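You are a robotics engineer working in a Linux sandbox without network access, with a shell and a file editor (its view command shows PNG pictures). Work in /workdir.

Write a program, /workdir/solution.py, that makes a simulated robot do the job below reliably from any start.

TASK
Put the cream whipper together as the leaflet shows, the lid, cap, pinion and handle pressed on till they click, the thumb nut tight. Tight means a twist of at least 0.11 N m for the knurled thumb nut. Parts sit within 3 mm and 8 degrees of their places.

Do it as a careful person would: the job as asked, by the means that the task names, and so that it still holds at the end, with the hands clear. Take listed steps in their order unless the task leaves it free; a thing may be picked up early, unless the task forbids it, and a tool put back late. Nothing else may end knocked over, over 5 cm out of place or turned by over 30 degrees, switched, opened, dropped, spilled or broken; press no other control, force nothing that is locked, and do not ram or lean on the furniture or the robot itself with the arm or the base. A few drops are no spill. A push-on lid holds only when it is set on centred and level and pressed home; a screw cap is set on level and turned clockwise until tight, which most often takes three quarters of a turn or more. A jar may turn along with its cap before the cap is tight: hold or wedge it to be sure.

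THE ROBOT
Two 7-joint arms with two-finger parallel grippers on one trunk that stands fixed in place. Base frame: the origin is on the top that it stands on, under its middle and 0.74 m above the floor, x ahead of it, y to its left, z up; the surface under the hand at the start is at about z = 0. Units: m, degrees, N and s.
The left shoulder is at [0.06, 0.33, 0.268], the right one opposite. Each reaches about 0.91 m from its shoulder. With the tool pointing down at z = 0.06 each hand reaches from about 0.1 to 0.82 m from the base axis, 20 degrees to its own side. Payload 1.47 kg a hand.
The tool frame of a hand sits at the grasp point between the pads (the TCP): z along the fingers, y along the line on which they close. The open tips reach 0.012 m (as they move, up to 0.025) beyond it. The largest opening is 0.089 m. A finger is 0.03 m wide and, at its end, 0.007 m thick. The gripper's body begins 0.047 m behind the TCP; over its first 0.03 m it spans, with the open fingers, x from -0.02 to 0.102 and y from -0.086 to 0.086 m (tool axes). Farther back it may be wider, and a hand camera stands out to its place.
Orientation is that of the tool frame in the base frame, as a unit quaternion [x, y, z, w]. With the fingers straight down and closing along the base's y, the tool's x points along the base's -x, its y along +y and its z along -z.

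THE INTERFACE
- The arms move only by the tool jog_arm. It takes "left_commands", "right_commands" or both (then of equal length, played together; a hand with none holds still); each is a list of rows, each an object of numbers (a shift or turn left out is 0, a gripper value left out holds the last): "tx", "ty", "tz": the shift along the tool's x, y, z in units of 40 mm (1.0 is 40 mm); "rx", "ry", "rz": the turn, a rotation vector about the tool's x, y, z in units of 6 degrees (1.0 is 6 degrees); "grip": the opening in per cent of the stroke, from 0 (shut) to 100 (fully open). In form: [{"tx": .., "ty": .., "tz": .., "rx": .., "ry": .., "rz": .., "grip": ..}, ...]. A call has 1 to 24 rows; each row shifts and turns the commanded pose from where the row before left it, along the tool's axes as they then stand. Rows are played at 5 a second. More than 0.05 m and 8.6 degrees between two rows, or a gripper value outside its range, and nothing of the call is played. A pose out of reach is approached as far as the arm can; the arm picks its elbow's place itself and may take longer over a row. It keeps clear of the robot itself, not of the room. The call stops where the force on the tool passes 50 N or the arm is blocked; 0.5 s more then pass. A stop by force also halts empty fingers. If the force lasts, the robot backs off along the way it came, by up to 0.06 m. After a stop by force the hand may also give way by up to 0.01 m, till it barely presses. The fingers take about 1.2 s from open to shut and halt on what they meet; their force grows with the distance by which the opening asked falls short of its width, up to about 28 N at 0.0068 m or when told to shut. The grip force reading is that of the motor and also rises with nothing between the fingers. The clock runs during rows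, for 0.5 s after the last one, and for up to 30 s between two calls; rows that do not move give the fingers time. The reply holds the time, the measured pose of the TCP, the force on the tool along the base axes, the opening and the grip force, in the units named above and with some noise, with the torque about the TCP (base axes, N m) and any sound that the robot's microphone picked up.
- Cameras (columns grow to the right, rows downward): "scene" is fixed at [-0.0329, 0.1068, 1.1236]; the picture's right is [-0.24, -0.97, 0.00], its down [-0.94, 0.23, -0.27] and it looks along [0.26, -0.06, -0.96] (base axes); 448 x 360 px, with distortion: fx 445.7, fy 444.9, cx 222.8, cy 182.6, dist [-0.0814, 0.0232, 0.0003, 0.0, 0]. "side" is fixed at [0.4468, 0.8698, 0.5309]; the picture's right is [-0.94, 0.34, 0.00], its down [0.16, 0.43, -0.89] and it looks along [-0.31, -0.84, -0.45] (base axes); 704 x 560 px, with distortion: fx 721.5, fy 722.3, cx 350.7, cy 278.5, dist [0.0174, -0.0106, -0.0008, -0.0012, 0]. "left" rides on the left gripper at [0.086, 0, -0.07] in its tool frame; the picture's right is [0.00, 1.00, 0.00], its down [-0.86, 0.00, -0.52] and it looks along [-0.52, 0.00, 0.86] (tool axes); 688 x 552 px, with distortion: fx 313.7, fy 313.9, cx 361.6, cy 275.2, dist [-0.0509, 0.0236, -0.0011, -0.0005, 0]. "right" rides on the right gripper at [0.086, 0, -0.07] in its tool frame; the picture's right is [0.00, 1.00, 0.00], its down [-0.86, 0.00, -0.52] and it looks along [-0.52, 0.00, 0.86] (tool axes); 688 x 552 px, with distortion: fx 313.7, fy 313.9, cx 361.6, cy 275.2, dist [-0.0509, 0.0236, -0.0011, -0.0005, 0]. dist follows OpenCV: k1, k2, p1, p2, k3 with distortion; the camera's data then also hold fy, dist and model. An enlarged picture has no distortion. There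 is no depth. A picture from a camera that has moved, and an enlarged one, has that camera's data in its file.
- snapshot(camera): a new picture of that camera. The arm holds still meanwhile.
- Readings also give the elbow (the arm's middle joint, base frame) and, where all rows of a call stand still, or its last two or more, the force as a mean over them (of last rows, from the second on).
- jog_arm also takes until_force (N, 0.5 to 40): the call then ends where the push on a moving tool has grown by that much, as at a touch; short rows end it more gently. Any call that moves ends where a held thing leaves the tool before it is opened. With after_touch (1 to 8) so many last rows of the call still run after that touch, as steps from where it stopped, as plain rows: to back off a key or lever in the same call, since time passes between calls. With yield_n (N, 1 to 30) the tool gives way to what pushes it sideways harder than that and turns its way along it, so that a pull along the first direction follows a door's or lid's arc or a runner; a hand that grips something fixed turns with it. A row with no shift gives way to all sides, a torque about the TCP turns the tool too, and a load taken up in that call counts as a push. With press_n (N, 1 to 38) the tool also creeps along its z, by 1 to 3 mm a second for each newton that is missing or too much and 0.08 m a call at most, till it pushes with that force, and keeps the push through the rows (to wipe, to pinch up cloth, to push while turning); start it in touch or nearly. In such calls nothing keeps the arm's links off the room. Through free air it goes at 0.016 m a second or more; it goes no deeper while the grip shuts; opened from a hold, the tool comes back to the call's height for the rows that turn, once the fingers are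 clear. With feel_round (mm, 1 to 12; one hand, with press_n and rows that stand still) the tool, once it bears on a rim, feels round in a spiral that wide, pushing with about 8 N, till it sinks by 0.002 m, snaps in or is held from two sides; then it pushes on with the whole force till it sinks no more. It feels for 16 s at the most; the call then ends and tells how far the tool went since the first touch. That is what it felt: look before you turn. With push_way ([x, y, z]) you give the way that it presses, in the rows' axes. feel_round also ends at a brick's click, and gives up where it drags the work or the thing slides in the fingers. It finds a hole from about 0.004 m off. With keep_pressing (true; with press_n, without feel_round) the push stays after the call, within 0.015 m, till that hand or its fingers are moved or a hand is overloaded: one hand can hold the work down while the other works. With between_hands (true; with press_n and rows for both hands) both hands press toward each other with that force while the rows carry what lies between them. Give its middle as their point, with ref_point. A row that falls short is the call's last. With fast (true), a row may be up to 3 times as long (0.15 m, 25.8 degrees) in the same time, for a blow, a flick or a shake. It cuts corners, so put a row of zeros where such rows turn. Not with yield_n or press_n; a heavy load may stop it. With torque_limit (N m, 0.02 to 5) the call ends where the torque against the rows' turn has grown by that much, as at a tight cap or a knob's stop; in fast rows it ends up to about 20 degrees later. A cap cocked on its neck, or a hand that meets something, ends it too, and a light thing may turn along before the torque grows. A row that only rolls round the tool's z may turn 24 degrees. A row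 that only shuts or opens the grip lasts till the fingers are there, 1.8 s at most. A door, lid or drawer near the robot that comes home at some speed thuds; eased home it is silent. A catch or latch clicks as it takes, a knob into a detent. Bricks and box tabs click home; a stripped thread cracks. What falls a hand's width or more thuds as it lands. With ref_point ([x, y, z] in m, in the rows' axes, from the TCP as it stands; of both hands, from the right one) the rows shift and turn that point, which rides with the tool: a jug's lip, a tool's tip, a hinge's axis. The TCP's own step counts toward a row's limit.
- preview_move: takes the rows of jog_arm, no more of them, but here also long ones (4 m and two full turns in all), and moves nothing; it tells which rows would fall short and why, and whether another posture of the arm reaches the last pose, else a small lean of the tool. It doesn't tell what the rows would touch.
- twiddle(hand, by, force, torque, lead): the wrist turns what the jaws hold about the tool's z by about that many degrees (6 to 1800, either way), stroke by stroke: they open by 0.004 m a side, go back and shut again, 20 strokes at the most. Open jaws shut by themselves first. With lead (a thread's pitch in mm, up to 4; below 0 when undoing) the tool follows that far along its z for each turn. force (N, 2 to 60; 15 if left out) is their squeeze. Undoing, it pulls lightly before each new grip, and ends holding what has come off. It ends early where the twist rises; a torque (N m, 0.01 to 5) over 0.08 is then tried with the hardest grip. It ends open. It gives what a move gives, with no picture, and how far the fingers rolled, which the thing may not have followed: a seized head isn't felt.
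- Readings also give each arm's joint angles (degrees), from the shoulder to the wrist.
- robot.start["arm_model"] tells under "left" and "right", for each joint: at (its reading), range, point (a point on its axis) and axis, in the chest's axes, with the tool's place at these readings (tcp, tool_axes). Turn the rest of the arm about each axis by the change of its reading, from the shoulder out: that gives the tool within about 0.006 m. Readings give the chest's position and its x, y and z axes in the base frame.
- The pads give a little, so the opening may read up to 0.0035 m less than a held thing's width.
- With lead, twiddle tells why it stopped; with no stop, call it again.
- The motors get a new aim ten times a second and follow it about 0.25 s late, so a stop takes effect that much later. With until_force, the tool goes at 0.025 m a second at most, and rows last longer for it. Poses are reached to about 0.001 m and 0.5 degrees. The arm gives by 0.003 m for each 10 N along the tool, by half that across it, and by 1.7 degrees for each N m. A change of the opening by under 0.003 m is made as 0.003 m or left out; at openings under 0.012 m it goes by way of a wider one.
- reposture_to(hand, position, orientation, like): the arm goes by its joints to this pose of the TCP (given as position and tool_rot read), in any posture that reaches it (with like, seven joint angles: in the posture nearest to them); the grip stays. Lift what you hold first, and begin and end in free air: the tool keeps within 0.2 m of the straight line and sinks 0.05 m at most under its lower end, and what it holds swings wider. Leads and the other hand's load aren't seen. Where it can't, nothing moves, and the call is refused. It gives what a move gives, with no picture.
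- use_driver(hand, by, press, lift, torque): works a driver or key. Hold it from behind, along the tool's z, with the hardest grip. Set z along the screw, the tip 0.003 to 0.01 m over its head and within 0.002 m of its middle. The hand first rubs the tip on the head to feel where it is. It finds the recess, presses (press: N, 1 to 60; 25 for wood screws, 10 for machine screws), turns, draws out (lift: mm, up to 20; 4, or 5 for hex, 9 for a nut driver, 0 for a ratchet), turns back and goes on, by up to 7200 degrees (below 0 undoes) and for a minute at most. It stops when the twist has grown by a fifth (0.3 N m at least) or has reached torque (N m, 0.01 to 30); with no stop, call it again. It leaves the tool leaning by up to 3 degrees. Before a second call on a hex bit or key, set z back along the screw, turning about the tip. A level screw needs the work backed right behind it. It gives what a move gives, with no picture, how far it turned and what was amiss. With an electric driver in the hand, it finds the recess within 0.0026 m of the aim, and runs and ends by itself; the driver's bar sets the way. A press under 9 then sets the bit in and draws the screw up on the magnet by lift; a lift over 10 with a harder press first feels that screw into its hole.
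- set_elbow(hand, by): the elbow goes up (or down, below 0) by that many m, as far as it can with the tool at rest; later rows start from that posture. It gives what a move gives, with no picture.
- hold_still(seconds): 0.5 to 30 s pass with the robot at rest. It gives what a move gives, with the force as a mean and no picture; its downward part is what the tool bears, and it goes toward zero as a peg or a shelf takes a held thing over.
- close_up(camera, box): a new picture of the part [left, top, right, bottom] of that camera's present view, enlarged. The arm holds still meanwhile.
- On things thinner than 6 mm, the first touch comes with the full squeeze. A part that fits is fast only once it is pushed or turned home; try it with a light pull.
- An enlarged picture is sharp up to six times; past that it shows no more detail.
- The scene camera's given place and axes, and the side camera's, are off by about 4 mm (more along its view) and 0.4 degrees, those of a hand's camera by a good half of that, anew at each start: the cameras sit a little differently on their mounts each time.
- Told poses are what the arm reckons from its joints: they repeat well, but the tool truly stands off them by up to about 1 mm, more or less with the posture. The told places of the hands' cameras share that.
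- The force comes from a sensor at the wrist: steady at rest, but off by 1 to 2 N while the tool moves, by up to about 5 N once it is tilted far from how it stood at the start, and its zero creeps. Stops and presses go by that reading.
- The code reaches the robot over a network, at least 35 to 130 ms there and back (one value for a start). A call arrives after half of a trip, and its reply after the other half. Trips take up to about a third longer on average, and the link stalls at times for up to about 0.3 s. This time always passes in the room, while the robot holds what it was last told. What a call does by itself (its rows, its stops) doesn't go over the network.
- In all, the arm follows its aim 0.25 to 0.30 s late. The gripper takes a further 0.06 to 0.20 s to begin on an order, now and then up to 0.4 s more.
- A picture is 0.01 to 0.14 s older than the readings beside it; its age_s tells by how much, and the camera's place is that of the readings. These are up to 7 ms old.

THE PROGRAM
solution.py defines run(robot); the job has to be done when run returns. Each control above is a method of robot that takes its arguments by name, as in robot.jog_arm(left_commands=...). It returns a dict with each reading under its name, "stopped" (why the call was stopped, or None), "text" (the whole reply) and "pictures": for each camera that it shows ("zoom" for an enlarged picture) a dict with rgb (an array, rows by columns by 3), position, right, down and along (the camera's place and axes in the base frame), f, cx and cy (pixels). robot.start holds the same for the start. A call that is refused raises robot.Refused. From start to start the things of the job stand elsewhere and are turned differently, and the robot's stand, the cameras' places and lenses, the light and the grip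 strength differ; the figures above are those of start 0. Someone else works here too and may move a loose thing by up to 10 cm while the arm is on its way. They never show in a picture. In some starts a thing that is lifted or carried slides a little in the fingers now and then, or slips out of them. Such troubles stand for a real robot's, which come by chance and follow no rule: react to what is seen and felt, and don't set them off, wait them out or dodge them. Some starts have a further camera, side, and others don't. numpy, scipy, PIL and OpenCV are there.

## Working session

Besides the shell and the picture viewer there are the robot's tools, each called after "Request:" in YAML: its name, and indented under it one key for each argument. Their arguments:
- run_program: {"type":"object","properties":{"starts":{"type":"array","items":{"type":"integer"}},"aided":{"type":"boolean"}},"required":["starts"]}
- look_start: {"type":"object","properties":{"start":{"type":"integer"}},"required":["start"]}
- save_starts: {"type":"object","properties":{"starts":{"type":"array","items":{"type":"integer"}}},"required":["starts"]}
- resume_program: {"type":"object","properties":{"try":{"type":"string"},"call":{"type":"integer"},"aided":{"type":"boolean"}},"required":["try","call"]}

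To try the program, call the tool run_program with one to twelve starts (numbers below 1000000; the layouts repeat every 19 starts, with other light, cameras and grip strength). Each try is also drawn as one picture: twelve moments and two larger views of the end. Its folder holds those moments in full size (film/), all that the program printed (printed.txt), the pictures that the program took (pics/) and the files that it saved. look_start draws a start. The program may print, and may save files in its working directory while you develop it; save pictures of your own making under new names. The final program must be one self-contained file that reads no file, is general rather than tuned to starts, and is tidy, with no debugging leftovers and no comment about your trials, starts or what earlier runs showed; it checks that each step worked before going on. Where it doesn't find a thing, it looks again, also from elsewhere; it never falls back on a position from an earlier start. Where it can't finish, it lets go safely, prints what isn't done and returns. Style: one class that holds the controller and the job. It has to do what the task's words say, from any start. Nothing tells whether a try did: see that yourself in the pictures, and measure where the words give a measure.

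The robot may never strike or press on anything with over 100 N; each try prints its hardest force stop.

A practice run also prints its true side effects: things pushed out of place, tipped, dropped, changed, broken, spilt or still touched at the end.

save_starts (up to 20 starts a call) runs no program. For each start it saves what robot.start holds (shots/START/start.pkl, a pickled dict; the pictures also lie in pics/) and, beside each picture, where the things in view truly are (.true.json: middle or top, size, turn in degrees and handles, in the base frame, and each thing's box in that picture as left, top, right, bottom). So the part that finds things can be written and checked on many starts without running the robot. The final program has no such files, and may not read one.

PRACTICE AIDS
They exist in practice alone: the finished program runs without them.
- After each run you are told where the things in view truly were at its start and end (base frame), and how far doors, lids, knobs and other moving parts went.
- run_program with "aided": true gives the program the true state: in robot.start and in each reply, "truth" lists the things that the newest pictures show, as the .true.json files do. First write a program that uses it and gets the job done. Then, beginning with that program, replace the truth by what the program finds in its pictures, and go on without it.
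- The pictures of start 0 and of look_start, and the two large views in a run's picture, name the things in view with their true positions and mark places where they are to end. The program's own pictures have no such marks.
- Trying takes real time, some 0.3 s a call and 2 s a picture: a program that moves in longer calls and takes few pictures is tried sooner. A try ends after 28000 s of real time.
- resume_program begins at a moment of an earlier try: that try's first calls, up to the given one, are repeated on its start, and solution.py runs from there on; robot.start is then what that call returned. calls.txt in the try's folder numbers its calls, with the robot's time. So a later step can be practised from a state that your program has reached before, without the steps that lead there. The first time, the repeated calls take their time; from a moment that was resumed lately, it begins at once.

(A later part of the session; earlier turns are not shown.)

```bash
cd /workdir && cat src/e_move.py src/f_find.py
```

```text
    # ------------------------------------------------------------------ moving

    def call(self, control, **arguments):
        reply = getattr(self.robot, control)(**arguments)
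        self.state.update(reply)
        self.fast |= any(sound in (reply.get('heard') or '') for sound in ('snap', 'click'))
        if self.held and self.opening(self.held[0]) < self.width(self.held[1]) - .005:
            hand, name, _ = self.held
            self.parts[name], self.held, self.aims[hand] = self.where(name), None, self.tool(hand)
            raise self.Setback(f'the {name} has slipped out of the fingers', name)
        return reply

    def tool(self, hand):
        T = self.pose(self.state[hand + '_position'])
        T[:3, :3] = Rotation.from_quat(self.state[hand + '_tool_rot']).as_matrix()
        return T

    def opening(self, hand):
        return self.state[hand + '_grip_width']

    def apart(self, A, B):
        """The distance and the angle between two poses."""
        turn = Rotation.from_matrix(A[:3, :3].T @ B[:3, :3]).magnitude()
        return np.linalg.norm(A[:3, 3] - B[:3, 3]), np.degrees(turn)

    def rows(self, A, B, step, turn=8.0):
        """The rows of a straight move from A to B."""
        way, angle = self.apart(A, B)
        count = int(max(way / step, angle / turn)) + 1
        spin = Rotation.from_matrix(A[:3, :3].T @ B[:3, :3]).as_rotvec() / count
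        shift = (B[:3, 3] - A[:3, 3]) @ A[:3, :3] / count
        return [dict(zip(('tx', 'ty', 'tz', 'rx', 'ry', 'rz'),
                         np.r_[Rotation.from_rotvec(-i * spin).apply(shift) / .04, np.degrees(spin) / 6].tolist()))
                for i in range(count)]

    def jog(self, hand, rows, **options):
        for i in range(0, len(rows), 24):
            reply = self.call('jog_arm', **{hand + '_commands': rows[i:i + 24]}, **options)
            if reply['stopped']:
                break
        return reply

    def move(self, hand, T, step=.035, via=(), **options):
        """Goes to T in straight lines; tells whether it got there."""
        poses = [self.aims[hand], *via, T]
        reply = self.jog(hand, [row for A, B in zip(poses, poses[1:]) for row in self.rows(A, B, step)], **options)
        way, angle = self.apart(self.tool(hand), T)
        there = not reply['stopped'] and way < .004 and angle < 2
        self.aims[hand] = T if there else self.tool(hand)
        return there

    def grip(self, hand, opening):
        return self.jog(hand, [{'grip': float(np.clip(opening / self.STROKE * 100, 0, 100))}])

    def in_reach(self, hand, path):
        poses = [self.aims[hand], *path]
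        rows = [self.rows(A, B, 9, 999)[0] for A, B in zip(poses, poses[1:])]
        return 'short' not in self.call('preview_move', **{hand + '_commands': rows})['text']

    def carries(self, hand):
        return bool(self.held) and self.held[0] == hand

    def is_clear(self, hand, T, balls):
        """Whether a hand and its load have room to pass through a pose."""
        if self.carries(hand):
            name, P = self.held[1], T @ self.held[2]
            if self.load_gap(name, P, balls) < .015 or self.put(P, self.skins[name])[:, 2].min() < .032:
                return False
        return self.hand_gap(T, self.opening(hand), balls[balls[:, 3] < .018]) > .012

    def low_path(self, hand, T, long_way, bow, balls):
        """Poses from where a hand is to over T, each no higher than it has to be. They turn the
        short or the long way round, and bow out toward the middle of the table."""
        here = self.aims[hand]
        *_, z, w = Rotation.from_matrix(T[:3, :3] @ here[:3, :3].T).as_quat()
        turn = (2 * np.degrees(np.arctan2(z, w)) + 180) % 360 - 180
        turn -= 360 * np.sign(turn) * long_way
        tilt = Rotation.from_matrix((np.linalg.inv(here) @ self.pose(yaw=-turn) @ T)[:3, :3]).as_rotvec()
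        way, angle = self.apart(here, T)
        aside = self.unit(np.array([.4, 0]) - (here + T)[:2, 3] / 2) * bow
        path = []
        for k in np.linspace(0, 1, int(min(max(way / .03, angle / 12, abs(turn) / 12), 18)) + 2):
            place = (1 - k) * here[:2, 3] + k * T[:2, 3] + np.sin(k * np.pi) * aside
            P = self.pose((*place, min(here[2, 3], T[2, 3])), k * turn)
            P[:3, :3] = P[:3, :3] @ here[:3, :3] @ Rotation.from_rotvec(k * tilt).as_matrix()
            while not self.is_clear(hand, P, balls) and P[2, 3] < .5:
                P[2, 3] += .015
            path.append(P)
        levels = np.pad([P[2, 3] for P in path], 1)
        return [self.shifted(P, (0, 0, levels[i:i + 3].max() - P[2, 3])) for i, P in enumerate(path)]

    def can_follow(self, hand, path, balls):
        """Whether the arm gets along a path from its present posture, clear of everything."""
        q = np.array([self.state[hand + '_joint angles']])
        for T in path:
            q, reached = self.solve(hand, q, T, 6)
            if not reached[0] or self.joint_room(hand, q).min() < 2 or self.arm_gap(hand, q, self.opening(hand), balls)[0] < 0:
                return False
        return self.in_reach(hand, path)

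    def carry(self, hand, T, end):
        """Takes a load to T low over the table, if the arm can do that and then go on to end."""
        balls = np.vstack([self.obstacles(), self.idle_arm(self.other(hand))])
        for bow, long_way in itertools.product((0, .08), (False, True)):
            path = self.low_path(hand, T, long_way, bow, balls)
            if path[0][2, 3] < .45 and self.can_follow(hand, [*path, T, end], balls):
                print('  carry', bow, long_way, np.array([P[2, 3] for P in path]))  # DEV
                return self.move(hand, T, .02, path)
        return False

    def reposture(self, hand, T, joints):
        try:
            reply = self.call('reposture_to', hand=hand, position=T[:3, 3].tolist(), like=joints.tolist(),
                              orientation=Rotation.from_matrix(T[:3, :3]).as_quat().tolist())
        except self.robot.Refused:
            return False
        there = not reply['stopped'] and self.apart(self.tool(hand), T)[0] < .004
        self.aims[hand] = T if there else self.tool(hand)
        return there

    def swing(self, hand, T, joints):
        """Rises, goes by the joints to a posture over T (in three legs if the arc is wide), and
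        comes down to T."""
        balls, here = self.obstacles(), self.aims[hand]
        now = np.array([self.state[hand + '_joint angles']])
        for level in self.travel_height() + np.array([0, .05, .1, .16, .22]):
            over = [self.shifted(P, (0, 0, max(level - P[2, 3], 0))) for P in (here, T)]
            start, end = self.solve(hand, np.vstack([now, joints]), np.array(over), 8)[0]
            q = np.linspace(start, end, 3 * int(np.abs(end - start).max() / 15) + 4)
            arc = self.chain(hand, q)[2]
            if all(self.is_clear(hand, P, balls) for P in arc):
                break
        if over[0][2, 3] > here[2, 3] + .003:
            self.move(hand, over[0])
        places, arc[-1] = arc[:, :3, 3], over[1]
        off = np.linalg.norm(places[:, None] - np.linspace(places[0], places[-1], 30), axis=-1).min(1)
        wide = off.max() > .17 or places[:, 2].min() < min(places[[0, -1], 2]) - .04
        leg = len(q) // 3 if wide else len(q) - 1
        return (all(self.reposture(hand, P, angles) for P, angles in zip(arc[leg::leg], q[leg::leg]))
                and (over[1][2, 3] < T[2, 3] + .003 or self.move(hand, T)))

    def roomier(self, T):
        """The pose shifted away from the robot, toward the middle of the table."""
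        way = np.array([.33, .6 * T[1, 3], T[2, 3]]) - T[:3, 3]
        return self.shifted(T, self.unit(way) * min(np.linalg.norm(way), .14))

    def travel(self, hand, T, joints):
        """Goes to T; where an end of the way is too cramped for a swing, that bit is done straight."""
        if self.swing(hand, T, joints):
            return True
        self.move(hand, self.roomier(self.aims[hand]))
        return self.swing(hand, T, joints) or self.swing(hand, self.roomier(T), joints) and self.move(hand, T)

    def park(self, hand):
        """Takes an arm out to its own side."""
        joints = np.array([-75.0, -5, 0, 105, 0, 85, 0])
        T = self.chain(hand, joints[None])[2][0]
        if self.apart(self.tool(hand), T)[0] > .02 and not self.travel(hand, T, joints):
            raise self.Setback(f'the {hand} arm does not get out of the way')

    def approach(self, options, balls=None):
        """Takes a hand to the hovering pose of the best option that the arm can really follow."""
        balls = self.obstacles() if balls is None else balls
        tried = []
        for o in self.ranked(options, balls):
            hand = o['hand']
            alike = [other for other in tried if other['hand'] == hand]
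            if len(alike) > 5 or any(d < .02 and a < 25 for d, a in (self.apart(o['tool'], t['tool']) for t in alike)):
                continue
            tried.append(o)
            self.park(self.other(hand))
            self.active = hand
            if self.carries(hand) and self.carry(hand, o['path'][2], o['tool']):
                return o
            if self.travel(hand, o['path'][0], o['joints']) and self.in_reach(hand, o['path'][2::3]):
                if not self.carries(hand) and abs(self.opening(hand) - o['opening']) > .002:
                    self.grip(hand, o['opening'])
                if self.move(hand, o['path'][2]):
                    return o
        return None

    def other(self, hand):
        return self.HANDS[hand == 'left']

    # ------------------------------------------------------------------ pictures

    def camera_pose(self, pic):
        T = self.pose(pic['position'])
        T[:3, :3] = Rotation.from_matrix(np.c_[pic['right'], pic['down'], pic['along']]).as_matrix()
        return T

    def prepared(self, camera, pic):
        """The picture with its camera's corrected pose and, of a hand's camera, the tool's pose."""
        pic = dict(pic, eye=self.camera_pose(pic))
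        if camera in self.HANDS:
            pic.update(tool=pic['eye'] @ np.linalg.inv(self.mounts[camera]), opening=self.opening(camera),
                       eye=pic['eye'] @ self.corrections[camera])
        return pic

    def snapshot(self, camera):
        return self.prepared(camera, self.call('snapshot', camera=camera)['pictures'][camera])

    def close_up(self, hand, things, margin):
        """An enlarged picture of the given parts with a margin round them."""
        lens = dict(self.lenses[hand], eye=self.tool(hand) @ self.mounts[hand] @ self.corrections[hand])
        pixels, depth = self.project(lens, np.vstack([self.put(T, self.skins[name]) for name, T in things]))
        size = np.array(lens['rgb'].shape[1::-1])
        pad = (margin * lens['f'] / np.maximum(depth, .05))[:, None]
        low, high = np.clip((pixels - pad).min(0), 0, size), np.clip((pixels + pad).max(0), 0, size)
        finest = lens['f'] / max(depth.mean(), .05) / self.DETAIL
        half = size / 2 * np.clip(max(*((high - low) / size), finest), 1 / 5.5, .98)
        centre = np.clip((low + high) / 2, half, size - half)
        box = np.r_[centre - half, centre + half].round().astype(int).tolist()
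        return self.prepared(hand, self.call('close_up', camera=hand, box=box)['pictures']['zoom'])

    # ------------------------------------------------------------------ finding things

    def uncovered(self, pic, skip=()):
        """The pixels that show neither the robot nor a known thing."""
        clear = np.ones(pic['rgb'].shape[:2], np.uint8)
        balls = self.obstacles(skip)
        if self.held:
            points = self.put(self.where(self.held[1]), self.skins[self.held[1]])
            balls = np.vstack([balls, np.c_[points, np.zeros(len(points))]])
        pixels, depth = self.project(pic, balls[:, :3])
        sizes = (balls[:, 3] + .006) * pic['f'] / np.maximum(depth, .03)
        for pixel, size in zip(pixels[depth > .03].clip(-3000, 3000), sizes[depth > .03]):
            cv2.circle(clear, pixel.round().astype(int).tolist(), int(size + .5), 0, -1)
        if 'tool' in pic:
            middles, halves = self.hand_boxes(pic['opening'])
            signs = np.array(list(itertools.product((-1, 1), repeat=3)))
            for i in [0, *range(5, len(middles))]:
                pixels, depth = self.project(pic, self.put(pic['tool'], middles[i] + signs * (halves[i] + .001)))
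                if (depth > .01).sum() > 3:
                    cv2.fillConvexPoly(clear, cv2.convexHull(pixels[depth > .01].astype(np.int32)), 0)
        return clear.astype(np.float32)

    def from_above(self, pic, image, level):
        """An image of the picture's size laid out over the table's cells, as seen at a height."""
        pixels, depth = self.project(pic, self.cells + [0, 0, level])
        pixels[depth < .03] = -9
        return cv2.remap(image, pixels.astype(np.float32), None, cv2.INTER_LINEAR)

    def tones(self, pic):
        """Per pixel: log brightness, red over green and yellow over blue."""
        logs = np.log(cv2.GaussianBlur(pic['rgb'], (0, 0), .7).astype(np.float32) + 8)
        return logs @ np.float32([[1 / 3, 1, .5], [1 / 3, -1, .5], [1 / 3, 0, -1]])

    def against_table(self, pic, clear):
        """The tones of a wide picture less those of the table, whose brightness varies."""
        tones = self.tones(pic)
        table = self.from_above(pic, tones, 0)[self.from_above(pic, clear, 0) > .99]
        table = np.median(table if len(table) else tones.reshape(-1, 3), axis=0)
        filled = np.where(clear > 0, tones[..., 0], table[0])
        tones[..., 0] -= cv2.medianBlur((filled * 45).astype(np.uint8), 101) / 45
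        tones[..., 1:] -= table[1:]
        return tones

    def coloured(self, name, tones):
        """From 0 to 1, how well tones go with a thing's colour."""
        low, high = np.float32(self.LOOKS[name][1:]).T
        return np.clip(np.minimum(tones - low, high - tones) / np.float32([.15, .04, .06]) + .5, 0, 1).prod(-1)

    def patches(self, pic, tones, clear, name):
        """The best few spots of a thing's colour and size, as (score, name, place)."""
        level, inner, outer = np.array(self.LOOKS[name][0]) / 1000
        seen = self.from_above(pic, clear, level)
        match = self.from_above(pic, self.coloured(name, tones) * clear, level)
        span = np.arange(-int((1.3 * outer + .014) / self.CELL), int((1.3 * outer + .014) / self.CELL) + 1)
        r = np.hypot(span, span[:, None]) * self.CELL
        means = []
        for kernel in ((r >= inner) & (r <= outer), (r < inner - .006) | (r > 1.1 * outer + .006) & (r <= r[0].min())):
            kernel = np.float32(kernel / kernel.sum())
            total, share = (cv2.filter2D(a, -1, kernel, borderType=cv2.BORDER_CONSTANT) for a in (match, seen))
            means.append(total / np.maximum(share, .3 if name == 'bowl' else .6))
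        small = name in self.SMALL
        score, found = means[0] - means[1] * (1 + small), []
        while score.max() > .2 + .3 * small and len(found) < 4:
            place = self.cells[np.unravel_index(score.argmax(), score.shape)]
            found.append((score.max(), name, place))
            score[np.linalg.norm(self.cells - place, axis=-1) < outer + .015] = 0
        return found

    def resting(self, name, place, lean):
        """The pose of a part that rests on the table at that lean, with its bulk over a place."""
        bulk = self.skins[name][:, 2].mean()
        return self.grounded(name, self.pose(place, 0, lean) @ self.pose((0, 0, -bulk), 45 if name == 'dasher' else 90))

    def colour_match(self, wide, tones, name, T):
        """How well a thing at T goes with the colours of a wide picture; -1 if too little of it shows."""
        points = self.put(T, self.skins[name])
        if self.hidden(wide, points, ()).mean() > (.6 if name == 'bowl' else .25):
            return -1
        points = points[~self.hidden(wide, points, [(name, T)])]
        return self.coloured(name, self.sample(tones, self.project(wide, points)[0])).mean() if len(points) else -1

    def identify(self, pic, wide, tones, names, place):
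        """Which of the named things lies about there: (score, name, pose)."""
        best = (0, None, None)
        for name in names:
            least = max(.47 if name in self.SMALL else .4, min(self.scores.get(name, 0), .62))
            for unusual, lean in enumerate(self.RESTS.get(name, (0,)) + self.PROPS.get(name, ())):
                if best[0] > .8:
                    break
                things = [(name, self.resting(name, place, lean))]
                T, share = self.fit_resting(pic, things, .006 + self.radius(name) / 3, 2, any_turn=True)
                if name not in self.SMALL and share < .75:
                    T, share = self.fit_resting(pic, [(name, T)], .008, 2)
                colour = self.colour_match(wide, tones, name, T)
                score = share * min(1, .6 + colour) * (.88 if unusual else 1) * (colour > 0)
                self.note('identify', pic, [(name, T)], share, colour)  # DEV
                if score > max(best[0], least):
                    best = score, name, self.grounded(name, T)
        return best

    def is_sure(self, name):
        return self.scores.get(name, 0) > (.6 if name in self.SMALL else .5)

    def forget_moved(self, wide, tones, names):
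        """Drops those of the named parts that a wide picture shows to be gone from their places."""
        for name in self.parts.keys() & names:
            pixels = self.project(wide, self.put(self.parts[name], self.skins[name]))[0]
            match = self.colour_match(wide, tones, name, self.parts[name])
            print('  still there', name, round(match, 2))  # DEV
            if 0 <= match < .1 and self.sample(self.uncovered(wide, [name]), pixels).mean() > .6:
                del self.parts[name]
                self.scores.pop(name, None)

    def scan(self, camera, wide, near=None):
        """Goes through the spots in a wide picture that nothing known explains (near a place, if
        given), and notes the things that close-ups show there."""
        loose = [name for name in self.LOOKS if name not in (*self.built, self.placed, *(self.held or ())[1:2])]
        tones = self.against_table(wide, self.uncovered(wide))
        if near is not None:
            self.forget_moved(wide, tones, self.STEPS.keys() & loose)
        clear = self.uncovered(wide)
        spots = [spot for name in loose for spot in self.patches(wide, tones, clear, name)]
        if 'jar' in loose:
            spots += [(0, 'jar', place) for _, name, place in spots if name == 'nut']
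        checked = []
        for score, name, place in sorted(spots, key=lambda s: (s[1] in self.SMALL, -s[0])):
            small = name in self.SMALL
            pixel = self.project(wide, place + [0, 0, self.LOOKS[name][0][0] / 1000])[0]
            if (near is not None and np.linalg.norm(place[:2] - near[:2]) > .2
                    or self.is_sure(name) and (near is None or score < .7)
                    or small and self.sample(clear, pixel)[0] < .5
                    or any(np.linalg.norm(place - p) < .02 for p in checked)):
                continue
            names = [n for n in loose if (n in self.SMALL if small else n == name)
                     and self.colour_match(wide, tones, n, self.resting(n, place, 0)) > .08 * (n != name)]
            if not names:
                continue
            pic = self.close_up(camera, [(name, self.resting(name, place, 0))], .022)
            print('spot', name, place, round(score, 2), names)  # DEV
            score, name, T = self.identify(pic, wide, tones, sorted(names, key=lambda n: n != name), place)
            print('  ->', name, round(score, 2))  # DEV
            if name:
                self.parts[name], self.scores[name] = T, score
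                clear = self.uncovered(wide)
            if name or small:
                checked.append(place)

    def find_leaflet(self, pics):
        """Puts the leaning leaflet, found by its bright border, among the scenery."""
        def sheet(across, up):
            return np.c_[(up - .5) * .193, across * .21, up * .265]

        along, up = np.linspace(-.95, .95, 12), np.linspace(.05, .7, 8)
        inner, outer = (np.vstack([sheet(along, np.full(12, d / .33)) * [1, 1, d > 0],
                                   sheet(np.full(8, d / .21 - 1), up), sheet(np.full(8, 1 - d / .21), up)])
                        for d in (.008, -.008))
        places = np.stack(np.meshgrid(np.arange(.35, .85, .008), np.arange(-.5, .6, .008), [0]), -1).reshape(-1, 1, 3)
        images = []
        for pic in pics:
            bright = self.tones(pic)[..., 0]
            images.append(np.dstack([cv2.dilate(bright, np.ones((3, 3))), self.uncovered(pic)]))
        best = (0, None)
        for yaw in range(-36, 37, 3):
            score = 0
            for pic, image in zip(pics, images):
                a, b = (self.sample(image, self.project(pic, places + self.put(self.pose(yaw=yaw), p))[0])
                        for p in (inner, outer))
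                score += (np.clip(a[..., 0] - b[..., 0], -.4, .4) * (a[..., 1] + b[..., 1] > 1.99)).sum(1)
            if score.max() > best[0]:
                best = score.max(), self.pose(places[score.argmax(), 0], yaw)
        print('leaflet', best[0], best[1][:2, 3], self.yaw(best[1]))  # DEV
        if best[0] < 6:
            return False
        across, up = (a.ravel() for a in np.meshgrid(np.linspace(-1, 1, 25), np.linspace(0, 1, 19)))
        points = self.put(best[1], sheet(across, up))
        self.scenery['leaflet'] = np.c_[points, np.full(len(points), .014)]
        return True
```

```bash
cd /workdir && cat src/f_look.py src/g_grasp.py
```

```text
    # ------------------------------------------------------------------ keeping track of the parts

    def where(self, name):
        if self.held and self.held[1] == name:
            return self.tool(self.held[0]) @ self.held[2]
        return self.parts[name]

    def in_view(self, skip):
        """The parts other than those given, with their poses."""
        names = [*self.parts, *(self.held[1:2] if self.held else ())]
        return [(name, self.where(name)) for name in names if name not in skip]

    def grounded(self, name, T):
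        """The pose shifted up or down till the part rests on the table."""
        return self.shifted(T, (0, 0, -self.put(T, self.skins[name])[:, 2].min()))

    def fit(self, pic, things, slack, searches, frame=None, good=.75):
        """Fits the edges at the given poses and, while the match is not good, wherever the searches
        (span, turns, and the two of the frame's axes to shift along) lead. Gives the first part's
        pose and the share of the edges that was found."""
        frame = np.eye(3) if frame is None else frame
        others = self.in_view([name for name, _ in things])
        best = self.refine(pic, things, others, slack, frame)
        for span, turns, axes in searches:
            there = [(name, best[0] @ np.linalg.inv(things[0][1]) @ T) for name, T in things]
            if best[1] < good or not span:
                for move in self.search(pic, there, others, span, turns, frame.T[list(axes)])[:4 if span else 2]:
                    found = self.refine(pic, [(name, move @ T) for name, T in there], others, slack, frame)
                    best = found if found[1] > best[1] + .025 else best
                    if best[1] > good:
                        break
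        return best

    def fit_resting(self, pic, things, span, height_slack, any_turn=False):
        """Fits parts that rest on the table and may have been shifted and turned on it."""
        name, T = things[0]
        lying = 8 < self.lean(T) < 172
        give = 8 if lying and name in self.PROPS else .1
        period = 360 if lying else self.PERIODS.get(name, 0)
        searches = [(span, range(0, period, 10) if any_turn and period else (-9, 0, 9) if period else (0,), (0, 1))]
        if not any_turn:
            searches.append((2.5 * span, range(-40, 41, 10) if lying else (0,), (0, 1)))
        if period and not lying and (any_turn or name not in self.built):
            searches.append((0, range(0, period, 5), (0, 1)))
        return self.fit(pic, things, [5, 5, height_slack, give, give, 8 * (period > 0)], searches)

    def measure(self, hand, name):
        """Measures anew a loose part, and which way up it is; tells whether it is still about there."""
        last = self.grounded(name, self.parts[name])
        pic = self.close_up(hand, [(name, last)], .018)
        T, share = self.fit_resting(pic, [(name, last)], .008, .4)
        for lean in self.RESTS.get(name, ()):
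            if share < .7 and abs(lean - self.lean(last)) > 30:
                things = [(name, self.resting(name, self.middle(name, last), lean))]
                P, other = self.fit_resting(pic, things, .008, .4, any_turn=True)
                T, share = (P, other) if other > max(share + .1, .62) else (T, share)
        self.note('measure', pic, [(name, T)], share)  # DEV
        if share > .53:
            self.parts[name] = T
        return share > .53

    def whipper(self):
        """The built-in parts that show from outside; the first carries the others."""
        inner = ('jar', 'dasher') if 'lid' in self.built else ('dasher',)
        return [(name, self.parts[name]) for name in sorted(self.built, key=lambda n: n != 'lid') if name not in inner]

    def shift_whipper(self, move):
        self.parts.update({name: move @ self.parts[name] for name in self.parts if name in (*self.built, self.placed)})

    def measure_whipper(self, hand, span=.008):
        """Measures anew the parts that are put together so far, as one thing."""
        jar = self.parts['jar']
        self.shift_whipper(self.pose(jar[:3, 3] * [1, 1, 0], self.yaw(jar)) @ np.linalg.inv(jar))
        things = self.whipper()
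        pic = self.close_up(hand, things, span + .008)
        T, share = self.fit_resting(pic, things, span, .5, any_turn=span > .05)
        move = T @ np.linalg.inv(things[0][1])
        self.note('whipper', pic, [(n, move @ P) for n, P in things], share)  # DEV
        found = share > (.47 if 'lid' in self.built else .38)
        if found:
            self.shift_whipper(move)
            self.fit_crank(pic)
        return found

    def crank(self):
        """The wheel and the handle, as far as they are on."""
        return [(name, self.parts[name]) for name in ('wheel', 'handle') if name in (*self.built, self.placed)]

    def fit_crank(self, pic):
        """Finds how the crank is turned on its stud."""
        things = self.crank()
        if things:
            T, share = self.fit(pic, things, [.5, .5, .3, 0, 0, 6], [(0, range(0, 360, 5), (0, 1))])
            move = self.pose(things[0][1][:3, 3], self.yaw(T)) @ np.linalg.inv(things[0][1])
            self.note('crank', pic, [(name, move @ P) for name, P in things], share)  # DEV
            if share > .45:
                self.parts.update({name: move @ P for name, P in things})

    def measure_pin(self, hand, name):
        """Takes a close look at what a part goes on, and corrects the whipper's place by that."""
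        seat, things = self.seat(name), self.whipper()
        pic = self.close_up(hand, [(name, seat), (name, self.shifted(seat, (0, 0, self.slide(name) / 2)))], .004)
        T, share = self.fit(pic, things, [1, 1, .3, 0, 0, 0], ())
        move = T @ np.linalg.inv(things[0][1])
        self.note('pin', pic, [(n, move @ P) for n, P in things], share)  # DEV
        print('      pin moved', (T - things[0][1])[:3, 3] * 1000)  # DEV
        if share > .45:
            self.shift_whipper(move)

    def measure_load(self):
        """Measures how the carried part lies in the fingers; tells whether it was made out."""
        hand, name, own = self.held
        pic = self.close_up(hand, [(name, self.where(name))], .018)
        slack = [1.5, 1.5, 1.5, 1, 4, 3 * (name in self.PERIODS)]
        searches = [(.004, (0,), (0, 1)), (.018, range(-16, 17, 8), (0, 2)), (.006, range(-6, 7, 3), (0, 2)),
                    (.018, range(-48, 49, 8), (0, 2)), (.004, range(-6, 7, 3), (0, 1))]
        T, share = self.fit(pic, [(name, pic['tool'] @ own)], slack, searches, pic['tool'][:3, :3], .72)
        self.note('load', pic, [(name, T)], share)  # DEV
        if share > .53:
            self.held = hand, name, np.linalg.inv(pic['tool']) @ T
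        return share > .53

    def calibrate(self, hand):
        """Finds how a hand's camera sits on its mount, from views of one big part all round."""
        base = self.arms[hand]['point'][0, :2]
        for name in sorted(self.parts.keys() & {'lid', 'ring'}, key=lambda n: abs(np.linalg.norm(self.parts[n][:2, 3] - base) - .35)):
            slopes, places = [], []
            for height, yaws in ((.26, (0, 120, 240)), (.14, (240, 120, 0))):
                for yaw in yaws:
                    place = (*self.parts[name][:2, 3], height)
                    if not self.approach([dict(hand=hand, tool=self.tool_pose(place, yaw + off), opening=self.STROKE,
                                               back=np.zeros(3), cost=abs(off) / 30) for off in range(-45, 46, 15)]):
                        continue
                    pic = self.close_up(hand, [(name, self.parts[name])], .012)
                    T, share = self.fit(pic, [(name, self.parts[name])], [8, 8, 8, .3, .3, 5 * (name == 'lid')],
                                        [(.008, (0,), (0, 1)), (.008, (0,), (0, 2)), (.008, (0,), (1, 2))], good=.8)
                    self.note('calibrate', pic, [(name, T)], share)  # DEV
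                    if share < .56:
                        raise self.Setback(f'the {name} is not where it was', name)
                    axes, ray = pic['eye'][:3, :3], T[:3, 3] - pic['eye'][:3, 3]
                    slopes.append(np.c_[axes * .003, np.cross(axes.T, ray).T * .006, -np.eye(3)[:, :2]])
                    places.append(T[:3, 3] - self.parts[name][:3, 3] * [1, 1, 0])
            while len(places) > 4:
                A, b = np.vstack(slopes), -np.hstack(places)
                x = np.linalg.solve(A.T @ A + np.eye(8) * .0002 ** 2, A.T @ b)
                misses = np.abs(A @ x - b)
                print('calibration', hand, x[:3] * 3, np.degrees(x[3:6] * .006), ((A @ x - b) * 1000).round(2))  # DEV
                if misses.max() < .001:
                    correction = self.pose(x[:3] * .003)
                    correction[:3, :3] = Rotation.from_rotvec(x[3:6] * .006).as_matrix()
                    self.corrections[hand] = self.corrections[hand] @ correction
                    return
                del slopes[misses.argmax() // 3], places[misses.argmax() // 3]
        raise self.Setback(f'the views of the {hand} camera do not agree')

    # ------------------------------------------------------------------ choosing grasps

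    def width(self, name):
        return self.GRIPS[name][4] / 1000

    def slide(self, name):
        return self.STEPS[name][2] / 1000

    def holds(self, name, T):
        """Ways for the pads to lie on a part that rests at T, the best first. Each has the part's pose
        in the tool frame (own), the tool poses that give it, and a cost."""
        x, y, low, high, width = np.array(self.GRIPS[name]) / 1000
        line = self.put(T, np.linspace([x, y, low], [x, y, high], 20))
        lying = 30 < self.lean(T) < 150
        if lying:
            facings = np.degrees(np.arctan2(T[1, 2], T[0, 2])) + np.array([0, 180])
        else:
            facings = self.yaw(T) + np.array(self.FACINGS.get(name, (0,)))
        turns = (0,) if name in ('lid', 'wheel') else range(0, 360, 180 if lying else 20)
        grid = np.stack(np.meshgrid(np.arange(-.016, .0161, .001), [0], np.arange(-.016, .0161, .0005)), -1).reshape(-1, 3)
        found = []
        for facing, tilt in itertools.product(facings, (0, 10, -10, 20, -20, 30, 40, 50, 55, 60)):
            R = self.tool_pose((0, 0, 0), facing, tilt)[:3, :3]
            tips = line[0] + grid @ R.T
            on_pad = (line - tips[:, None]) @ R
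            held = ((np.abs(on_pad[..., 0]) < .0145) & (on_pad[..., 2] < .0001)).mean(1)
            corners = tips[:, None] + np.outer([-.015, .015], R[:, 0])
            above_foot = ((corners - T[:3, 3]) @ T[:3, 2]).min(1)
            deep = np.clip(-on_pad[..., 2].mean(1), 0, .006) if lying else 0
            costs = (2 * (1 - held) + 25 * np.abs(on_pad[..., 0].mean(1)) + 10 * np.abs(grid[:, 2]) - 150 * deep
                     + abs(tilt) / 25)
            costs[(corners[..., 2].min(1) < .0018) | (held * (high - low) < .003)] = np.inf
            clear = above_foot > {'wheel': .0078, 'nut': .008, 'handle': .027, 'dasher': .07}.get(name, .0018)
            i = (costs + 2 * ~clear).argmin()
            if np.isfinite(costs[i]) and (clear[i] or name != 'wheel'):
                tool = self.tool_pose(tips[i], facing, tilt) @ self.pose((0, 0, -self.tip(width)))
                own = np.linalg.inv(tool) @ T
                found.append(dict(own=own, cost=costs[i], turns=turns))
        return sorted(found, key=lambda hold: hold['cost'])

    def takes(self, hand, name, T, hold):
        """Options to take a part that rests at T with that hold."""
        options = []
        for turn in hold['turns']:
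            own = hold['own'] @ self.pose(yaw=-turn)
            tool = T @ np.linalg.inv(own)
            top = self.put(T, self.skins[name])[:, 2].max()
            options.append(dict(hand=hand, tool=tool, own=own, opening=self.width(name) + .014, cost=0,
                                back=-tool[:3, 2] * np.clip(top - tool[2, 3] + .045, .05, .09)))
        return options

    def seat(self, name):
        parent, place, _ = self.STEPS[name]
        P = self.parts[parent]
        return self.pose(self.put(P, np.array(place) / 1000), self.yaw(P))

    def seatings(self, hand, name, own):
        """Options to bring a part that lies so in the fingers onto its seat. The ring stops short
        of it, where the inner finger meets the jar's rim."""
        short = self.slide(name) * (name == 'ring')
        fixed = self.obstacles(self.parts)
        if self.lean(own) < (173 if name in ('ring', 'nut') else 154):
            return []
        options = []
        for turn in (0,) if name == 'wheel' else range(0, 360, 20):
            goal = self.seat(name) @ self.pose(yaw=turn)
            cost = 0
            if name == 'lid':
                crank = self.put(goal, [.073, 0, .06])
                cost = 25 * max(.2 - (np.linalg.norm(fixed[:, :3] - crank, axis=1) - fixed[:, 3]).min(), 0)
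            options.append(dict(hand=hand, tool=self.shifted(goal, (0, 0, short)) @ np.linalg.inv(own), turn=turn,
                                short=short, opening=self.width(name) + .008, cost=cost,
                                back=np.array([0, 0, self.slide(name) - short + (.085 if name == 'wheel' else .05)])))
        return options

    def layings(self, hand, name, own, P):
        """Options to leave a part that lies so in the fingers resting at P."""
        lean, opening = self.lean(P), self.width(name) + .012
        lying = 30 < lean < 150
        level = np.linalg.inv(own)[:3, 1]
        roll = np.degrees(np.arctan2(level[0], level[1]))
        options = []
        for off, turn in itertools.product((0, 7, -7, 14, -14), (0, 180) if lying else range(0, 360, 30)):
            if name in ('lid', 'wheel', 'ring') and off or name in ('handle', 'dasher') and abs(off) > 7:
                continue
            goal = self.pose(yaw=self.yaw(P) + turn * (not lying), pitch=lean + off) @ self.pose(yaw=roll + turn * lying)
            goal = self.shifted(goal, self.middle(name, P) - self.middle(name, goal))
            goal[2, 3] -= self.put(goal, self.skins[name])[:, 2].min()
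            tool = goal @ np.linalg.inv(own)
            tips = self.put(tool, [(x, 0, self.tip(opening)) for x in (-.015, .015)])
            short = max(.001 - tips[:, 2].min(), 0)
            if short < .003 and tool[2, 2] < -.4:
                options.append(dict(hand=hand, tool=self.shifted(tool, (0, 0, short)), goal=goal, short=short, rest=P,
                                    opening=opening, back=np.array([0, 0, .04]), load=(name, own),
                                    cost=abs(off) / 7 + 500 * short + lean / 45))
        return options

    def route(self, name, T, P, balls, barred, enough):
        """The cheapest of the first few hands and holds found that take a part from T to rest at P
        or, without P, to its seat."""
        found = []
        for hold in self.holds(name, T):
            if len(found) >= enough or any(way['cost'] < hold['cost'] + 1.5 for way in found):
                break
            for hand in self.HANDS:
                if any(hand == h and self.apart(hold['own'], bad)[1] < 15 for h, bad in barred):
                    continue
                own, cost = hold['own'], hold['cost']
                ends = self.seatings(hand, name, own) if P is None else self.layings(hand, name, own, P)
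                for options in sorted([ends, self.takes(hand, name, T, hold)], key=len):
                    cost += next(self.ranked(options, balls), {'cost': np.inf})['cost']
                    if np.isinf(cost):
                        break
                else:
                    found.append(dict(hand=hand, hold=hold, cost=cost))
        return min(found, key=lambda way: way['cost'], default=None)

    def free_places(self, balls):
        """A few places in the middle of the table with the most room round them."""
        places = self.cells[::10, ::10].reshape(-1, 3)
        places = places[(np.abs(places[:, 0] - .32) < .15) & (np.abs(places[:, 1]) < .42)]
        balls = balls[balls[:, 2] < .2]
        balls = np.vstack([balls[balls[:, 3] > 0], balls[balls[:, 3] == 0][::5]])
        room = (np.linalg.norm(places[:, None, :2] - balls[:, :2], axis=-1) - balls[:, 3]).min(1)
        score, found = np.minimum(room, .16) - .12 * np.abs(places[:, 1]), []
        for _ in range(4):
            found.append(places[score.argmax()])
            score[np.linalg.norm(places - found[-1], axis=1) < .1] = -1
        return found

    def plan(self, name, barred):
        """How to take a part, and where to lay it down first if it can't go straight to its seat."""
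        T, balls = self.grounded(name, self.parts[name]), self.obstacles([name])

        def route(start, end, enough=3):
            return self.route(name, start, end, balls, barred, enough)

        direct = route(T, None)
        if direct:
            return direct, None
        lean, side = self.lean(T), max(self.RESTS.get(name, (0,)), key=lambda a: 30 < a < 150)
        for rest in [side] if lean > 150 else [0] if lean < 30 else [0, side]:
            for place in self.free_places(balls):
                for yaw in (180, 135, -135, 90, -90, 45, -45, 0) if rest else (0,):
                    P = self.pose(place, yaw) @ self.resting(name, (0, 0, 0), rest)
                    way = route(P, self.pose(place) if rest else None, 1) and route(T, P)
                    if way:
                        return way, P
        return self.plan(name, barred[1:]) if barred else (None, None)
```

```bash
cd /workdir && cat src/h_handle.py src/i_job.py
```

```text
    # ------------------------------------------------------------------ handling the parts

    def pick(self, name, way):
        """Takes a part off the table and lifts it a little."""
        hand, balls = way['hand'], self.obstacles([name])
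        self.grasp = hand, way['hold']['own']
        o = self.approach(self.takes(hand, name, self.parts[name], way['hold']), balls)
        if not o:
            self.barred.append(self.grasp)
            raise self.Setback(f'the {hand} hand does not get to the {name}')
        if not self.measure(hand, name):
            raise self.Setback(f'the {name} is not where it was', name)
        T = self.parts[name] @ np.linalg.inv(o['own'])
        if abs(self.lean(T) - self.lean(o['tool'])) > 15 or self.hand_gap(T, o['opening'], balls) < 0:
            raise self.Setback(f'the {name} needs another grasp')
        self.move(hand, self.shifted(T, o['back'] * .7))
        if not self.move(hand, T, step=.004, until_force=6) and self.apart(self.tool(hand), T)[0] > .002:
            self.tell(hand, 'met')  # DEV
            raise self.Setback(f'the fingers met something on their way to the {name}', name)
        off = np.linalg.inv(self.tool(hand)) @ T
        self.grip(hand, 0)
        self.tell(hand, f'gripped {name} off {off[:3, 3] * 1000} tilt {180 - self.lean(T):.0f}')  # DEV
        if not -.004 < self.opening(hand) - self.width(name) < .002:
            raise self.Setback(f'the fingers missed the {name}', name)
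        del self.parts[name]
        self.held = hand, name, self.shifted(o['own'], off[:3, 3] * [1, 0, 1])
        self.move(hand, self.shifted(self.aims[hand], (0, 0, .006)), step=.004)
        self.move(hand, self.shifted(T, o['back'] * .6 + [0, 0, .01]), step=.01)
        self.check_load()

    def check_load(self):
        if not self.measure_load():
            raise self.Setback(f'the {self.held[1]} lies badly in the fingers', self.held[1])

    def rise(self, hand, by, step=.035):
        self.move(hand, self.shifted(self.aims[hand], (0, 0, by)), step)

    def withdraw(self, hand):
        """Takes a hand up and off whatever it touches."""
        self.rise(hand, .02, .006)
        self.aims[hand] = self.tool(hand)
        self.rise(hand, .04)

    def let_go(self):
        hand, name, _ = self.held
        self.parts[name], self.held = self.where(name), None
        self.grip(hand, self.width(name) + .009)
        self.withdraw(hand)

    def lower(self, hand, T, force):
        """Comes down to a little under T, or till it bears; gives the height above T."""
        self.move(hand, self.shifted(T, (0, 0, -.002)), step=.0025, until_force=force)
        return self.tool(hand)[2, 3] - T[2, 3]

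    def push(self, hand, force, rows=7, way=(0, 0, -1), **options):
        """Presses down with a force; gives how far the tool sank."""
        before = self.tool(hand)
        self.jog(hand, [{}] * rows, press_n=force, push_way=(way @ before[:3, :3]).tolist(), **options)
        self.aims[hand] = self.tool(hand)
        return before[2, 3] - self.tool(hand)[2, 3]

    def lay_down(self, poses):
        """Leaves the carried part resting at about one of the poses."""
        hand, name, own = self.held
        o = self.approach([o for P in poses for o in self.layings(hand, name, own, P)])
        if not o:
            raise self.Setback(f'the {hand} hand does not get to a place for the {name}', name)
        gap = .01 if self.measure_load() else .035
        T = self.shifted(o['goal'], (0, 0, o['short'])) @ np.linalg.inv(self.held[2])
        self.move(hand, self.shifted(T, (0, 0, gap)), step=.01)
        self.lower(hand, T, 3)
        self.tell(hand, f'laid {name} short {o["short"]:.4f} lean {self.lean(o["goal"]):.0f} tilt {180 - self.lean(T):.0f}')  # DEV
        self.let_go()
        P = o['rest']
        self.parts[name] = P if self.lean(P) > 30 else self.pose(P[:3, 3], self.yaw(o['goal']))

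    def nudge(self, name):
        """Pushes a loose part toward more room with the shut fingers."""
        points, balls = self.put(self.parts[name], self.skins[name]), self.obstacles([name])
        middle = points.mean(0) * [1, 1, 0]
        options = []
        for bearing in range(0, 360, 20):
            ahead, aside = self.pose(yaw=bearing)[:3, :2].T
            rooms = [self.load_gap(name, self.shifted(self.parts[name], k * ahead), balls) for k in (.02, .04, .07)]
            behind = middle + (((points - middle) @ ahead).min() - .014) * ahead
            for side, tilt, shift in itertools.product((90, -90), (0, -20, 25, 45), (0, .008, -.008)):
                tip = behind + shift * aside + [0, 0, .004 + .0155 * np.sin(np.radians(abs(tilt)))]
                tool = self.tool_pose(tip, bearing + side, tilt) @ self.pose((0, 0, -self.tip(0)))
                if min(rooms) > 0 and all(self.hand_gap(self.shifted(tool, k * ahead), 0, balls) > .001 for k in (.04, .07)):
                    cost = abs(tilt) / 40 + 50 * abs(shift) - 60 * min(rooms[-1], .08)
                    options += [dict(hand=hand, tool=tool, opening=0, back=np.array([0, 0, .05]), ahead=ahead, cost=cost)
                                for hand in self.HANDS]
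        o = self.approach(options)
        if o and self.move(o['hand'], o['tool'], step=.004, until_force=4):
            self.move(o['hand'], self.shifted(o['tool'], .07 * o['ahead']), step=.004, until_force=4)

    def fetch(self, name):
        """Gets a part into a hand so that it can go to its seat, laying it down on the way if need be."""
        for _ in range(4):
            way, P = self.plan(name, self.barred)
            if not way:
                self.cramped += 1
                if self.cramped > 1:
                    self.nudge(name)
                raise self.Setback(f'there is no room to take the {name}', name)
            self.pick(name, way)
            if P is None:
                return
            self.lay_down([P])
        raise self.Setback(f'the {name} does not get into a useful grasp')

    # ------------------------------------------------------------------ putting a part in its place

    def line_up(self):
        """Brings the carried part just over its pin; gives the pose that it will have on its seat."""
        hand, name, _ = self.held
        for _ in range(3):
            o = self.approach(self.seatings(hand, name, self.held[2]))
            if not o:
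                if abs(self.held[2][2, 3] - self.grasp[1][2, 3]) < .003:
                    self.barred.append(self.grasp)
                raise self.Setback(f'the {hand} hand does not get the {name} to its place', name)
            self.check_load()
            self.check_whipper(hand)

            def over(gap):
                goal = self.seat(name) @ self.pose(yaw=o['turn'])
                return self.shifted(goal, (0, 0, self.slide(name) + gap)) @ np.linalg.inv(self.held[2])

            way, angle = self.apart(over(o['short'] - self.slide(name)), o['tool'])
            if way < .008 and angle < 7 and self.move(hand, over(.014), step=.015):
                self.check_load()
                if name != 'wheel':
                    self.measure_pin(hand, name)
                self.move(hand, over(.0035), step=.004)
                self.miss(name, self.seat(name), 'lined up')  # DEV
                return self.seat(name) @ self.pose(yaw=o['turn'])
        raise self.Setback(f'the {name} does not stay put in the fingers')

    def slide_on(self):
        """Sets the carried part on its pin or neck, as far as it goes under a light push."""
        hand, name, _ = self.held
        goal = self.line_up()
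        T = self.shifted(goal, (0, 0, self.THREAD * (name == 'nut'))) @ np.linalg.inv(self.held[2])
        left, feel = self.lower(hand, T, 5), self.misses > 0
        self.miss(name, goal, 'touch')  # DEV
        if name == 'ring':
            return goal
        for _ in range(8):
            if left < .0025:
                break
            sunk = self.push(hand, 7, 10, yield_n=1.5)
            self.miss(name, goal, 'pushed')  # DEV
            if sunk < .0005 and left > .004 and feel:
                sunk, feel = self.push(hand, 9, feel_round=2.5), False
                self.miss(name, goal, 'felt')  # DEV
            left = self.tool(hand)[2, 3] - T[2, 3]
            if sunk < .0005:
                break
        if left > .004:
            self.misses += 1
            raise self.Setback(f'the {name} does not go on', name if self.misses % 3 == 0 else None)
        return goal

    def press(self, name, top, yaws, opening):
        """Presses the fingertips on a place: lightly or, on a part that is to click, ever harder."""
        above = self.slide(name) + .004
        o = self.approach([dict(hand=hand, tool=self.tool_pose(top + [0, 0, self.tip(opening) + .003], yaw),
                                opening=opening, back=np.array([0, 0, above + .015]), cost=2 * (hand != self.active))
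                           for hand in self.HANDS for yaw in yaws], self.obstacles([name]))
        if not o:
            return
        hand, T = o['hand'], self.shifted(o['tool'], (0, 0, -.003))
        self.move(hand, self.shifted(T, (0, 0, above)), step=.01)
        self.lower(hand, T, 3)
        for force in (8, 14, 20, 26, 32, 38) if name in self.CLICKS else (8, 12):
            if not self.fast and self.tool(hand)[2, 3] > T[2, 3] - .004:
                self.push(hand, force, yield_n=2)
                self.tell(hand, f'pressed {force} left {(self.tool(hand)[2, 3] - T[2, 3]) * 1000:.1f} side {(self.tool(hand) - T)[:2, 3] * 1000}')  # DEV
        self.withdraw(hand)

    def press_home(self, name):
        """Presses a part onto its seat: the ring all round, the others at their middle."""
        seat = self.seat(name)
        if name == 'ring':
            for bearing in (0, 120, 240):
                self.press(name, self.put(self.pose(seat[:3, 3], bearing), [.057, 0, self.height(name)]),
                           (bearing - 90, bearing + 90), 0)
        else:
            level, opening = np.array(self.SHOULDERS[name]) / 1000 if name in self.SHOULDERS else (self.height(name), 0)
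            self.press(name, self.put(seat, [0, 0, level]), range(0, 360, 20), opening)

    def screw_down(self, hand, lead):
        """Runs the nut, which lies between the fingers, down its stud till it is tight."""
        for _ in range(7):
            reply = self.call('twiddle', hand=hand, by=900, lead=lead, torque=self.TWIST, force=20)
            self.tell(hand, f'twiddled {(self.tool(hand)[:3, 3] - self.seat("nut")[:3, 3]) * 1000}')  # DEV
            if reply['stopped']:
                break
        self.aims[hand], self.fast = self.tool(hand), 'twist' in (reply['stopped'] or '')
        self.withdraw(hand)

    def tighten(self):
        """Goes back to the nut on its stud and screws it down."""
        seat = self.seat('nut')
        hold = self.holds('nut', seat)[0]
        o = self.approach([o for hand in self.HANDS for o in self.takes(hand, 'nut', seat, hold)], self.obstacles(['nut']))
        if o and self.move(o['hand'], o['tool'], step=.004, until_force=6):
            self.screw_down(o['hand'], .1)

    def check_whipper(self, hand):
        if not self.measure_whipper(hand):
            raise self.Setback('the jar is not where it was', 'jar')

    def set_crank(self):
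        """Turns the wheel, by closing the fingers on its pin or handle, till that points outward."""
        level, width = (.038, .021) if len(self.crank()) > 1 else (.012, .007)
        for _ in range(7):
            off = self.yaw(np.linalg.inv(self.seat('wheel')) @ self.parts['wheel'])
            print('  crank off', off)  # DEV
            if abs(off) < 5:
                return
            goal = self.parts['wheel'] @ self.pose(yaw=-np.clip(off, -30, 30))
            place = self.put(goal, [.029, 0, level + self.tip(width)])
            o = self.approach([dict(hand=hand, tool=self.tool_pose(place, self.yaw(goal) + side + turn), cost=abs(turn) / 20,
                                    opening=width + .038, back=np.array([0, 0, .05]))
                               for hand in self.HANDS for side in (0, 180) for turn in (0, 20, -20)])
            if not o:
                break
            if self.move(o['hand'], o['tool'], step=.004, until_force=4):
                self.grip(o['hand'], width)
                self.grip(o['hand'], width + .014)
            self.withdraw(o['hand'])
            self.check_whipper(o['hand'])
        print('The crank does not point outward.')

    def height_on_pin(self, name):
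        """Measures the whipper and the part that was put on it. Gives how high that stands over its
        seat, without bound if it isn't upright on its pin."""
        hand = self.active
        self.check_whipper(hand)
        goal = self.parts[name]
        pic = self.close_up(hand, [(name, goal)], .012)
        searches = [(.003, (0,), (0, 1)), (.009, (0,), (0, 2))] + [(0, range(0, 90, 5), (0, 1))] * (name == 'dasher')
        T, share = self.fit(pic, [(name, goal)], [1, 1, 2, 2, 2, 5 * (name in self.PERIODS)], searches)
        self.note('seated', pic, [(name, T)], share)  # DEV
        print('  seated off', (T - goal)[:3, 3] * 1000, 'yaw', self.yaw(np.linalg.inv(self.seat(name)) @ T))  # DEV
        off = (T - goal)[:3, 3]
        if share < .52 or np.hypot(*off[:2]) > .0027 or self.lean(T) > 4:
            return np.inf
        if name == 'dasher':
            self.parts[name] = self.pose(goal[:3, 3], self.yaw(T))
        return abs(off[2])

    # ------------------------------------------------------------------ the job

    def look_at(self, place, yaw, height=.34):
        """Points a hand's camera down at a place; gives that hand, or None if none gets there."""
        options = []
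        for hand, off in itertools.product(self.held[:1] if self.held else self.HANDS, range(-45, 46, 15)):
            T = self.pose((*place[:2], 0), yaw + off) @ self.tool_pose((-.08, 0, height), 0, 28)
            options.append(dict(hand=hand, tool=T, opening=self.STROKE, back=np.zeros(3),
                                cost=abs(off) / 30 + (hand != self.active)))
        return (self.approach(options) or {}).get('hand')

    def survey(self):
        """Finds the leaflet, the parts and what else stands on the table."""
        pics = [self.prepared(camera, pic) for camera, pic in self.robot.start['pictures'].items()]
        self.find_leaflet(pics)
        for i, (*place, yaw) in enumerate(self.VIEWS):
            if i > 3 and all(name in self.parts for name in ('jar', *self.STEPS)):
                break
            hand = self.look_at(place, yaw)
            if hand:
                pics.append(self.snapshot(hand))
                if not self.scenery:
                    self.find_leaflet(pics)
                self.scan(hand, pics[-1])
        if 'jar' not in self.parts:
            raise self.Setback('the jar is not found')
        self.built = ['jar']

    def find(self, name):
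        """Looks for a loose part, round the place where it was last and then all over the table."""
        last = self.parts.pop(name, None)
        self.scores.pop(name, None)
        views = [] if last is None else [(*last[:2, 3], yaw, last[:3, 3]) for yaw in (0, 120, -120)]
        for *place, yaw, near in views[:1] + [(*v, None) for v in self.VIEWS[:4]] + views[1:] + [(*v, None) for v in self.VIEWS[4:]]:
            hand = self.look_at(place, yaw)
            if hand:
                self.scan(hand, self.snapshot(hand), near)
            if name in self.parts:
                return
        raise self.Setback(f'the {name} is not found')

    def find_on_pin(self, name):
        """Looks whether a part that was lost over its seat has stayed there."""
        self.placed, last = None, self.parts.get(name)
        if last is None or self.STEPS[name][0] not in self.built:
            return False
        place = self.seat(name)[:3, 3]
        if np.hypot(*(last[:2, 3] - place[:2])) < .02 and self.look_at(place, 0, .28):
            self.parts[name], self.placed = self.pose(place, self.yaw(last)), name
            if np.isinf(self.height_on_pin(name)):
                self.placed = None
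        return bool(self.placed)

    def find_whipper(self):
        """Looks for the jar, with all that is on it, round the place where it was."""
        for yaw in (0, 120, -120, 60, 180, -60):
            hand = self.look_at(self.parts['jar'][:3, 3], yaw, .38)
            if hand and self.measure_whipper(hand, .11) and self.measure_whipper(hand):
                return
        raise self.Setback('the jar is not found', 'jar')

    def put_aside(self):
        """Lays the carried part on a free spot of the table."""
        name = self.held[1]
        self.lay_down([self.pose(place, yaw) @ self.resting(name, (0, 0, 0), lean)
                       for place in self.free_places(self.obstacles()) for lean in self.RESTS.get(name, (0,))
                       for yaw in (range(0, 360, 45) if 30 < lean < 150 else (0,))])

    def set_down_blind(self):
        """Lowers the carried part over a free spot, as it is held, till it touches, and lets go."""
        hand = self.held[0]
        way = self.free_places(self.obstacles())[0] - self.aims[hand][:3, 3]
        self.rise(hand, max(self.travel_height() + way[2], 0))
        self.move(hand, self.shifted(self.aims[hand], way * [1, 1, 0]))
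        self.move(hand, self.shifted(self.aims[hand], (0, 0, -self.aims[hand][2, 3])), step=.005, until_force=4)
        self.let_go()

    def recover(self, setback):
        """Gets the hand clear after a setback, and finds what was lost."""
        hand, lost = self.active, getattr(setback, 'lost', None)
        if hand and self.tool(hand)[2, 3] < self.travel_height():
            if not self.held and self.state[hand + '_finger_force'] > 3:
                self.grip(hand, min(self.opening(hand) + .012, self.STROKE))
            self.withdraw(hand)
        if lost == 'jar':
            self.find_whipper()
        elif self.held and lost:
            self.put_aside()
        elif lost and not self.find_on_pin(lost):
            self.find(lost)

    def persist(self, step, *arguments):
        """Does a step, again and again if need be, setting things right after each setback."""
        setback = None
        for _ in range(self.TRIES):
            try:
                if setback:
                    self.recover(setback)
                return step(*arguments)
            except (self.Setback, self.robot.Refused) as caught:
                setback = caught
                print(f'Setback: {setback}.')
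        raise setback

    def set_on(self, name):
        """Takes a part from wherever it is to its pin or neck, and leaves it there."""
        if not self.held:
            if name not in self.parts:
                self.find(name)
            self.fetch(name)
        hand, self.fast = self.active, False
        goal = self.slide_on()
        if name == 'nut':
            self.held = None
            self.parts[name], self.placed = goal, name
            self.screw_down(hand, self.PITCH)
        else:
            self.let_go()
            self.parts[name], self.placed = goal, name

    def mount(self, name):
        """Does one step of the leaflet and checks it."""
        if self.placed != name:
            self.set_on(name)
        to_fasten = name in (*self.CLICKS, 'nut')
        for again in range(3):
            if to_fasten and not self.fast or again and not to_fasten:
                self.tighten() if name == 'nut' else self.press_home(name)
            elif again:
                self.look_at(self.parts[name][:3, 3], 120 * again, .26)
            seated = self.height_on_pin(name) < .0025
            if seated and (self.fast or not to_fasten):
                if name in ('wheel', 'handle'):
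                    self.set_crank()
                self.built.append(name)
                self.placed, self.barred, self.misses, self.cramped = None, [], 0, 0
                return
        raise self.Setback(f'the {name} is not fast') if seated else self.Setback(f'the {name} is not in its place', name)

    def assemble(self):
        """The whole job; prints what is left undone."""
        try:
            self.persist(self.survey)
            for hand in (self.active, self.other(self.active)):
                self.persist(self.calibrate, hand)
            for name in self.STEPS:
                self.dump(name)  # DEV
                self.persist(self.mount, name)
        except (self.Setback, self.robot.Refused):
            print('Giving up.')
        with contextlib.suppress(self.Setback, self.robot.Refused):
            if self.held:
                self.put_aside()
        with contextlib.suppress(self.Setback, self.robot.Refused):
            if self.held:
                self.set_down_blind()
        with contextlib.suppress(self.Setback, self.robot.Refused):
            self.park(self.active or 'left')
        undone = [name for name in self.STEPS if name not in self.built]
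        print(f'Not done: {", ".join(undone)}.' if undone else 'The whipper is put together.')
```

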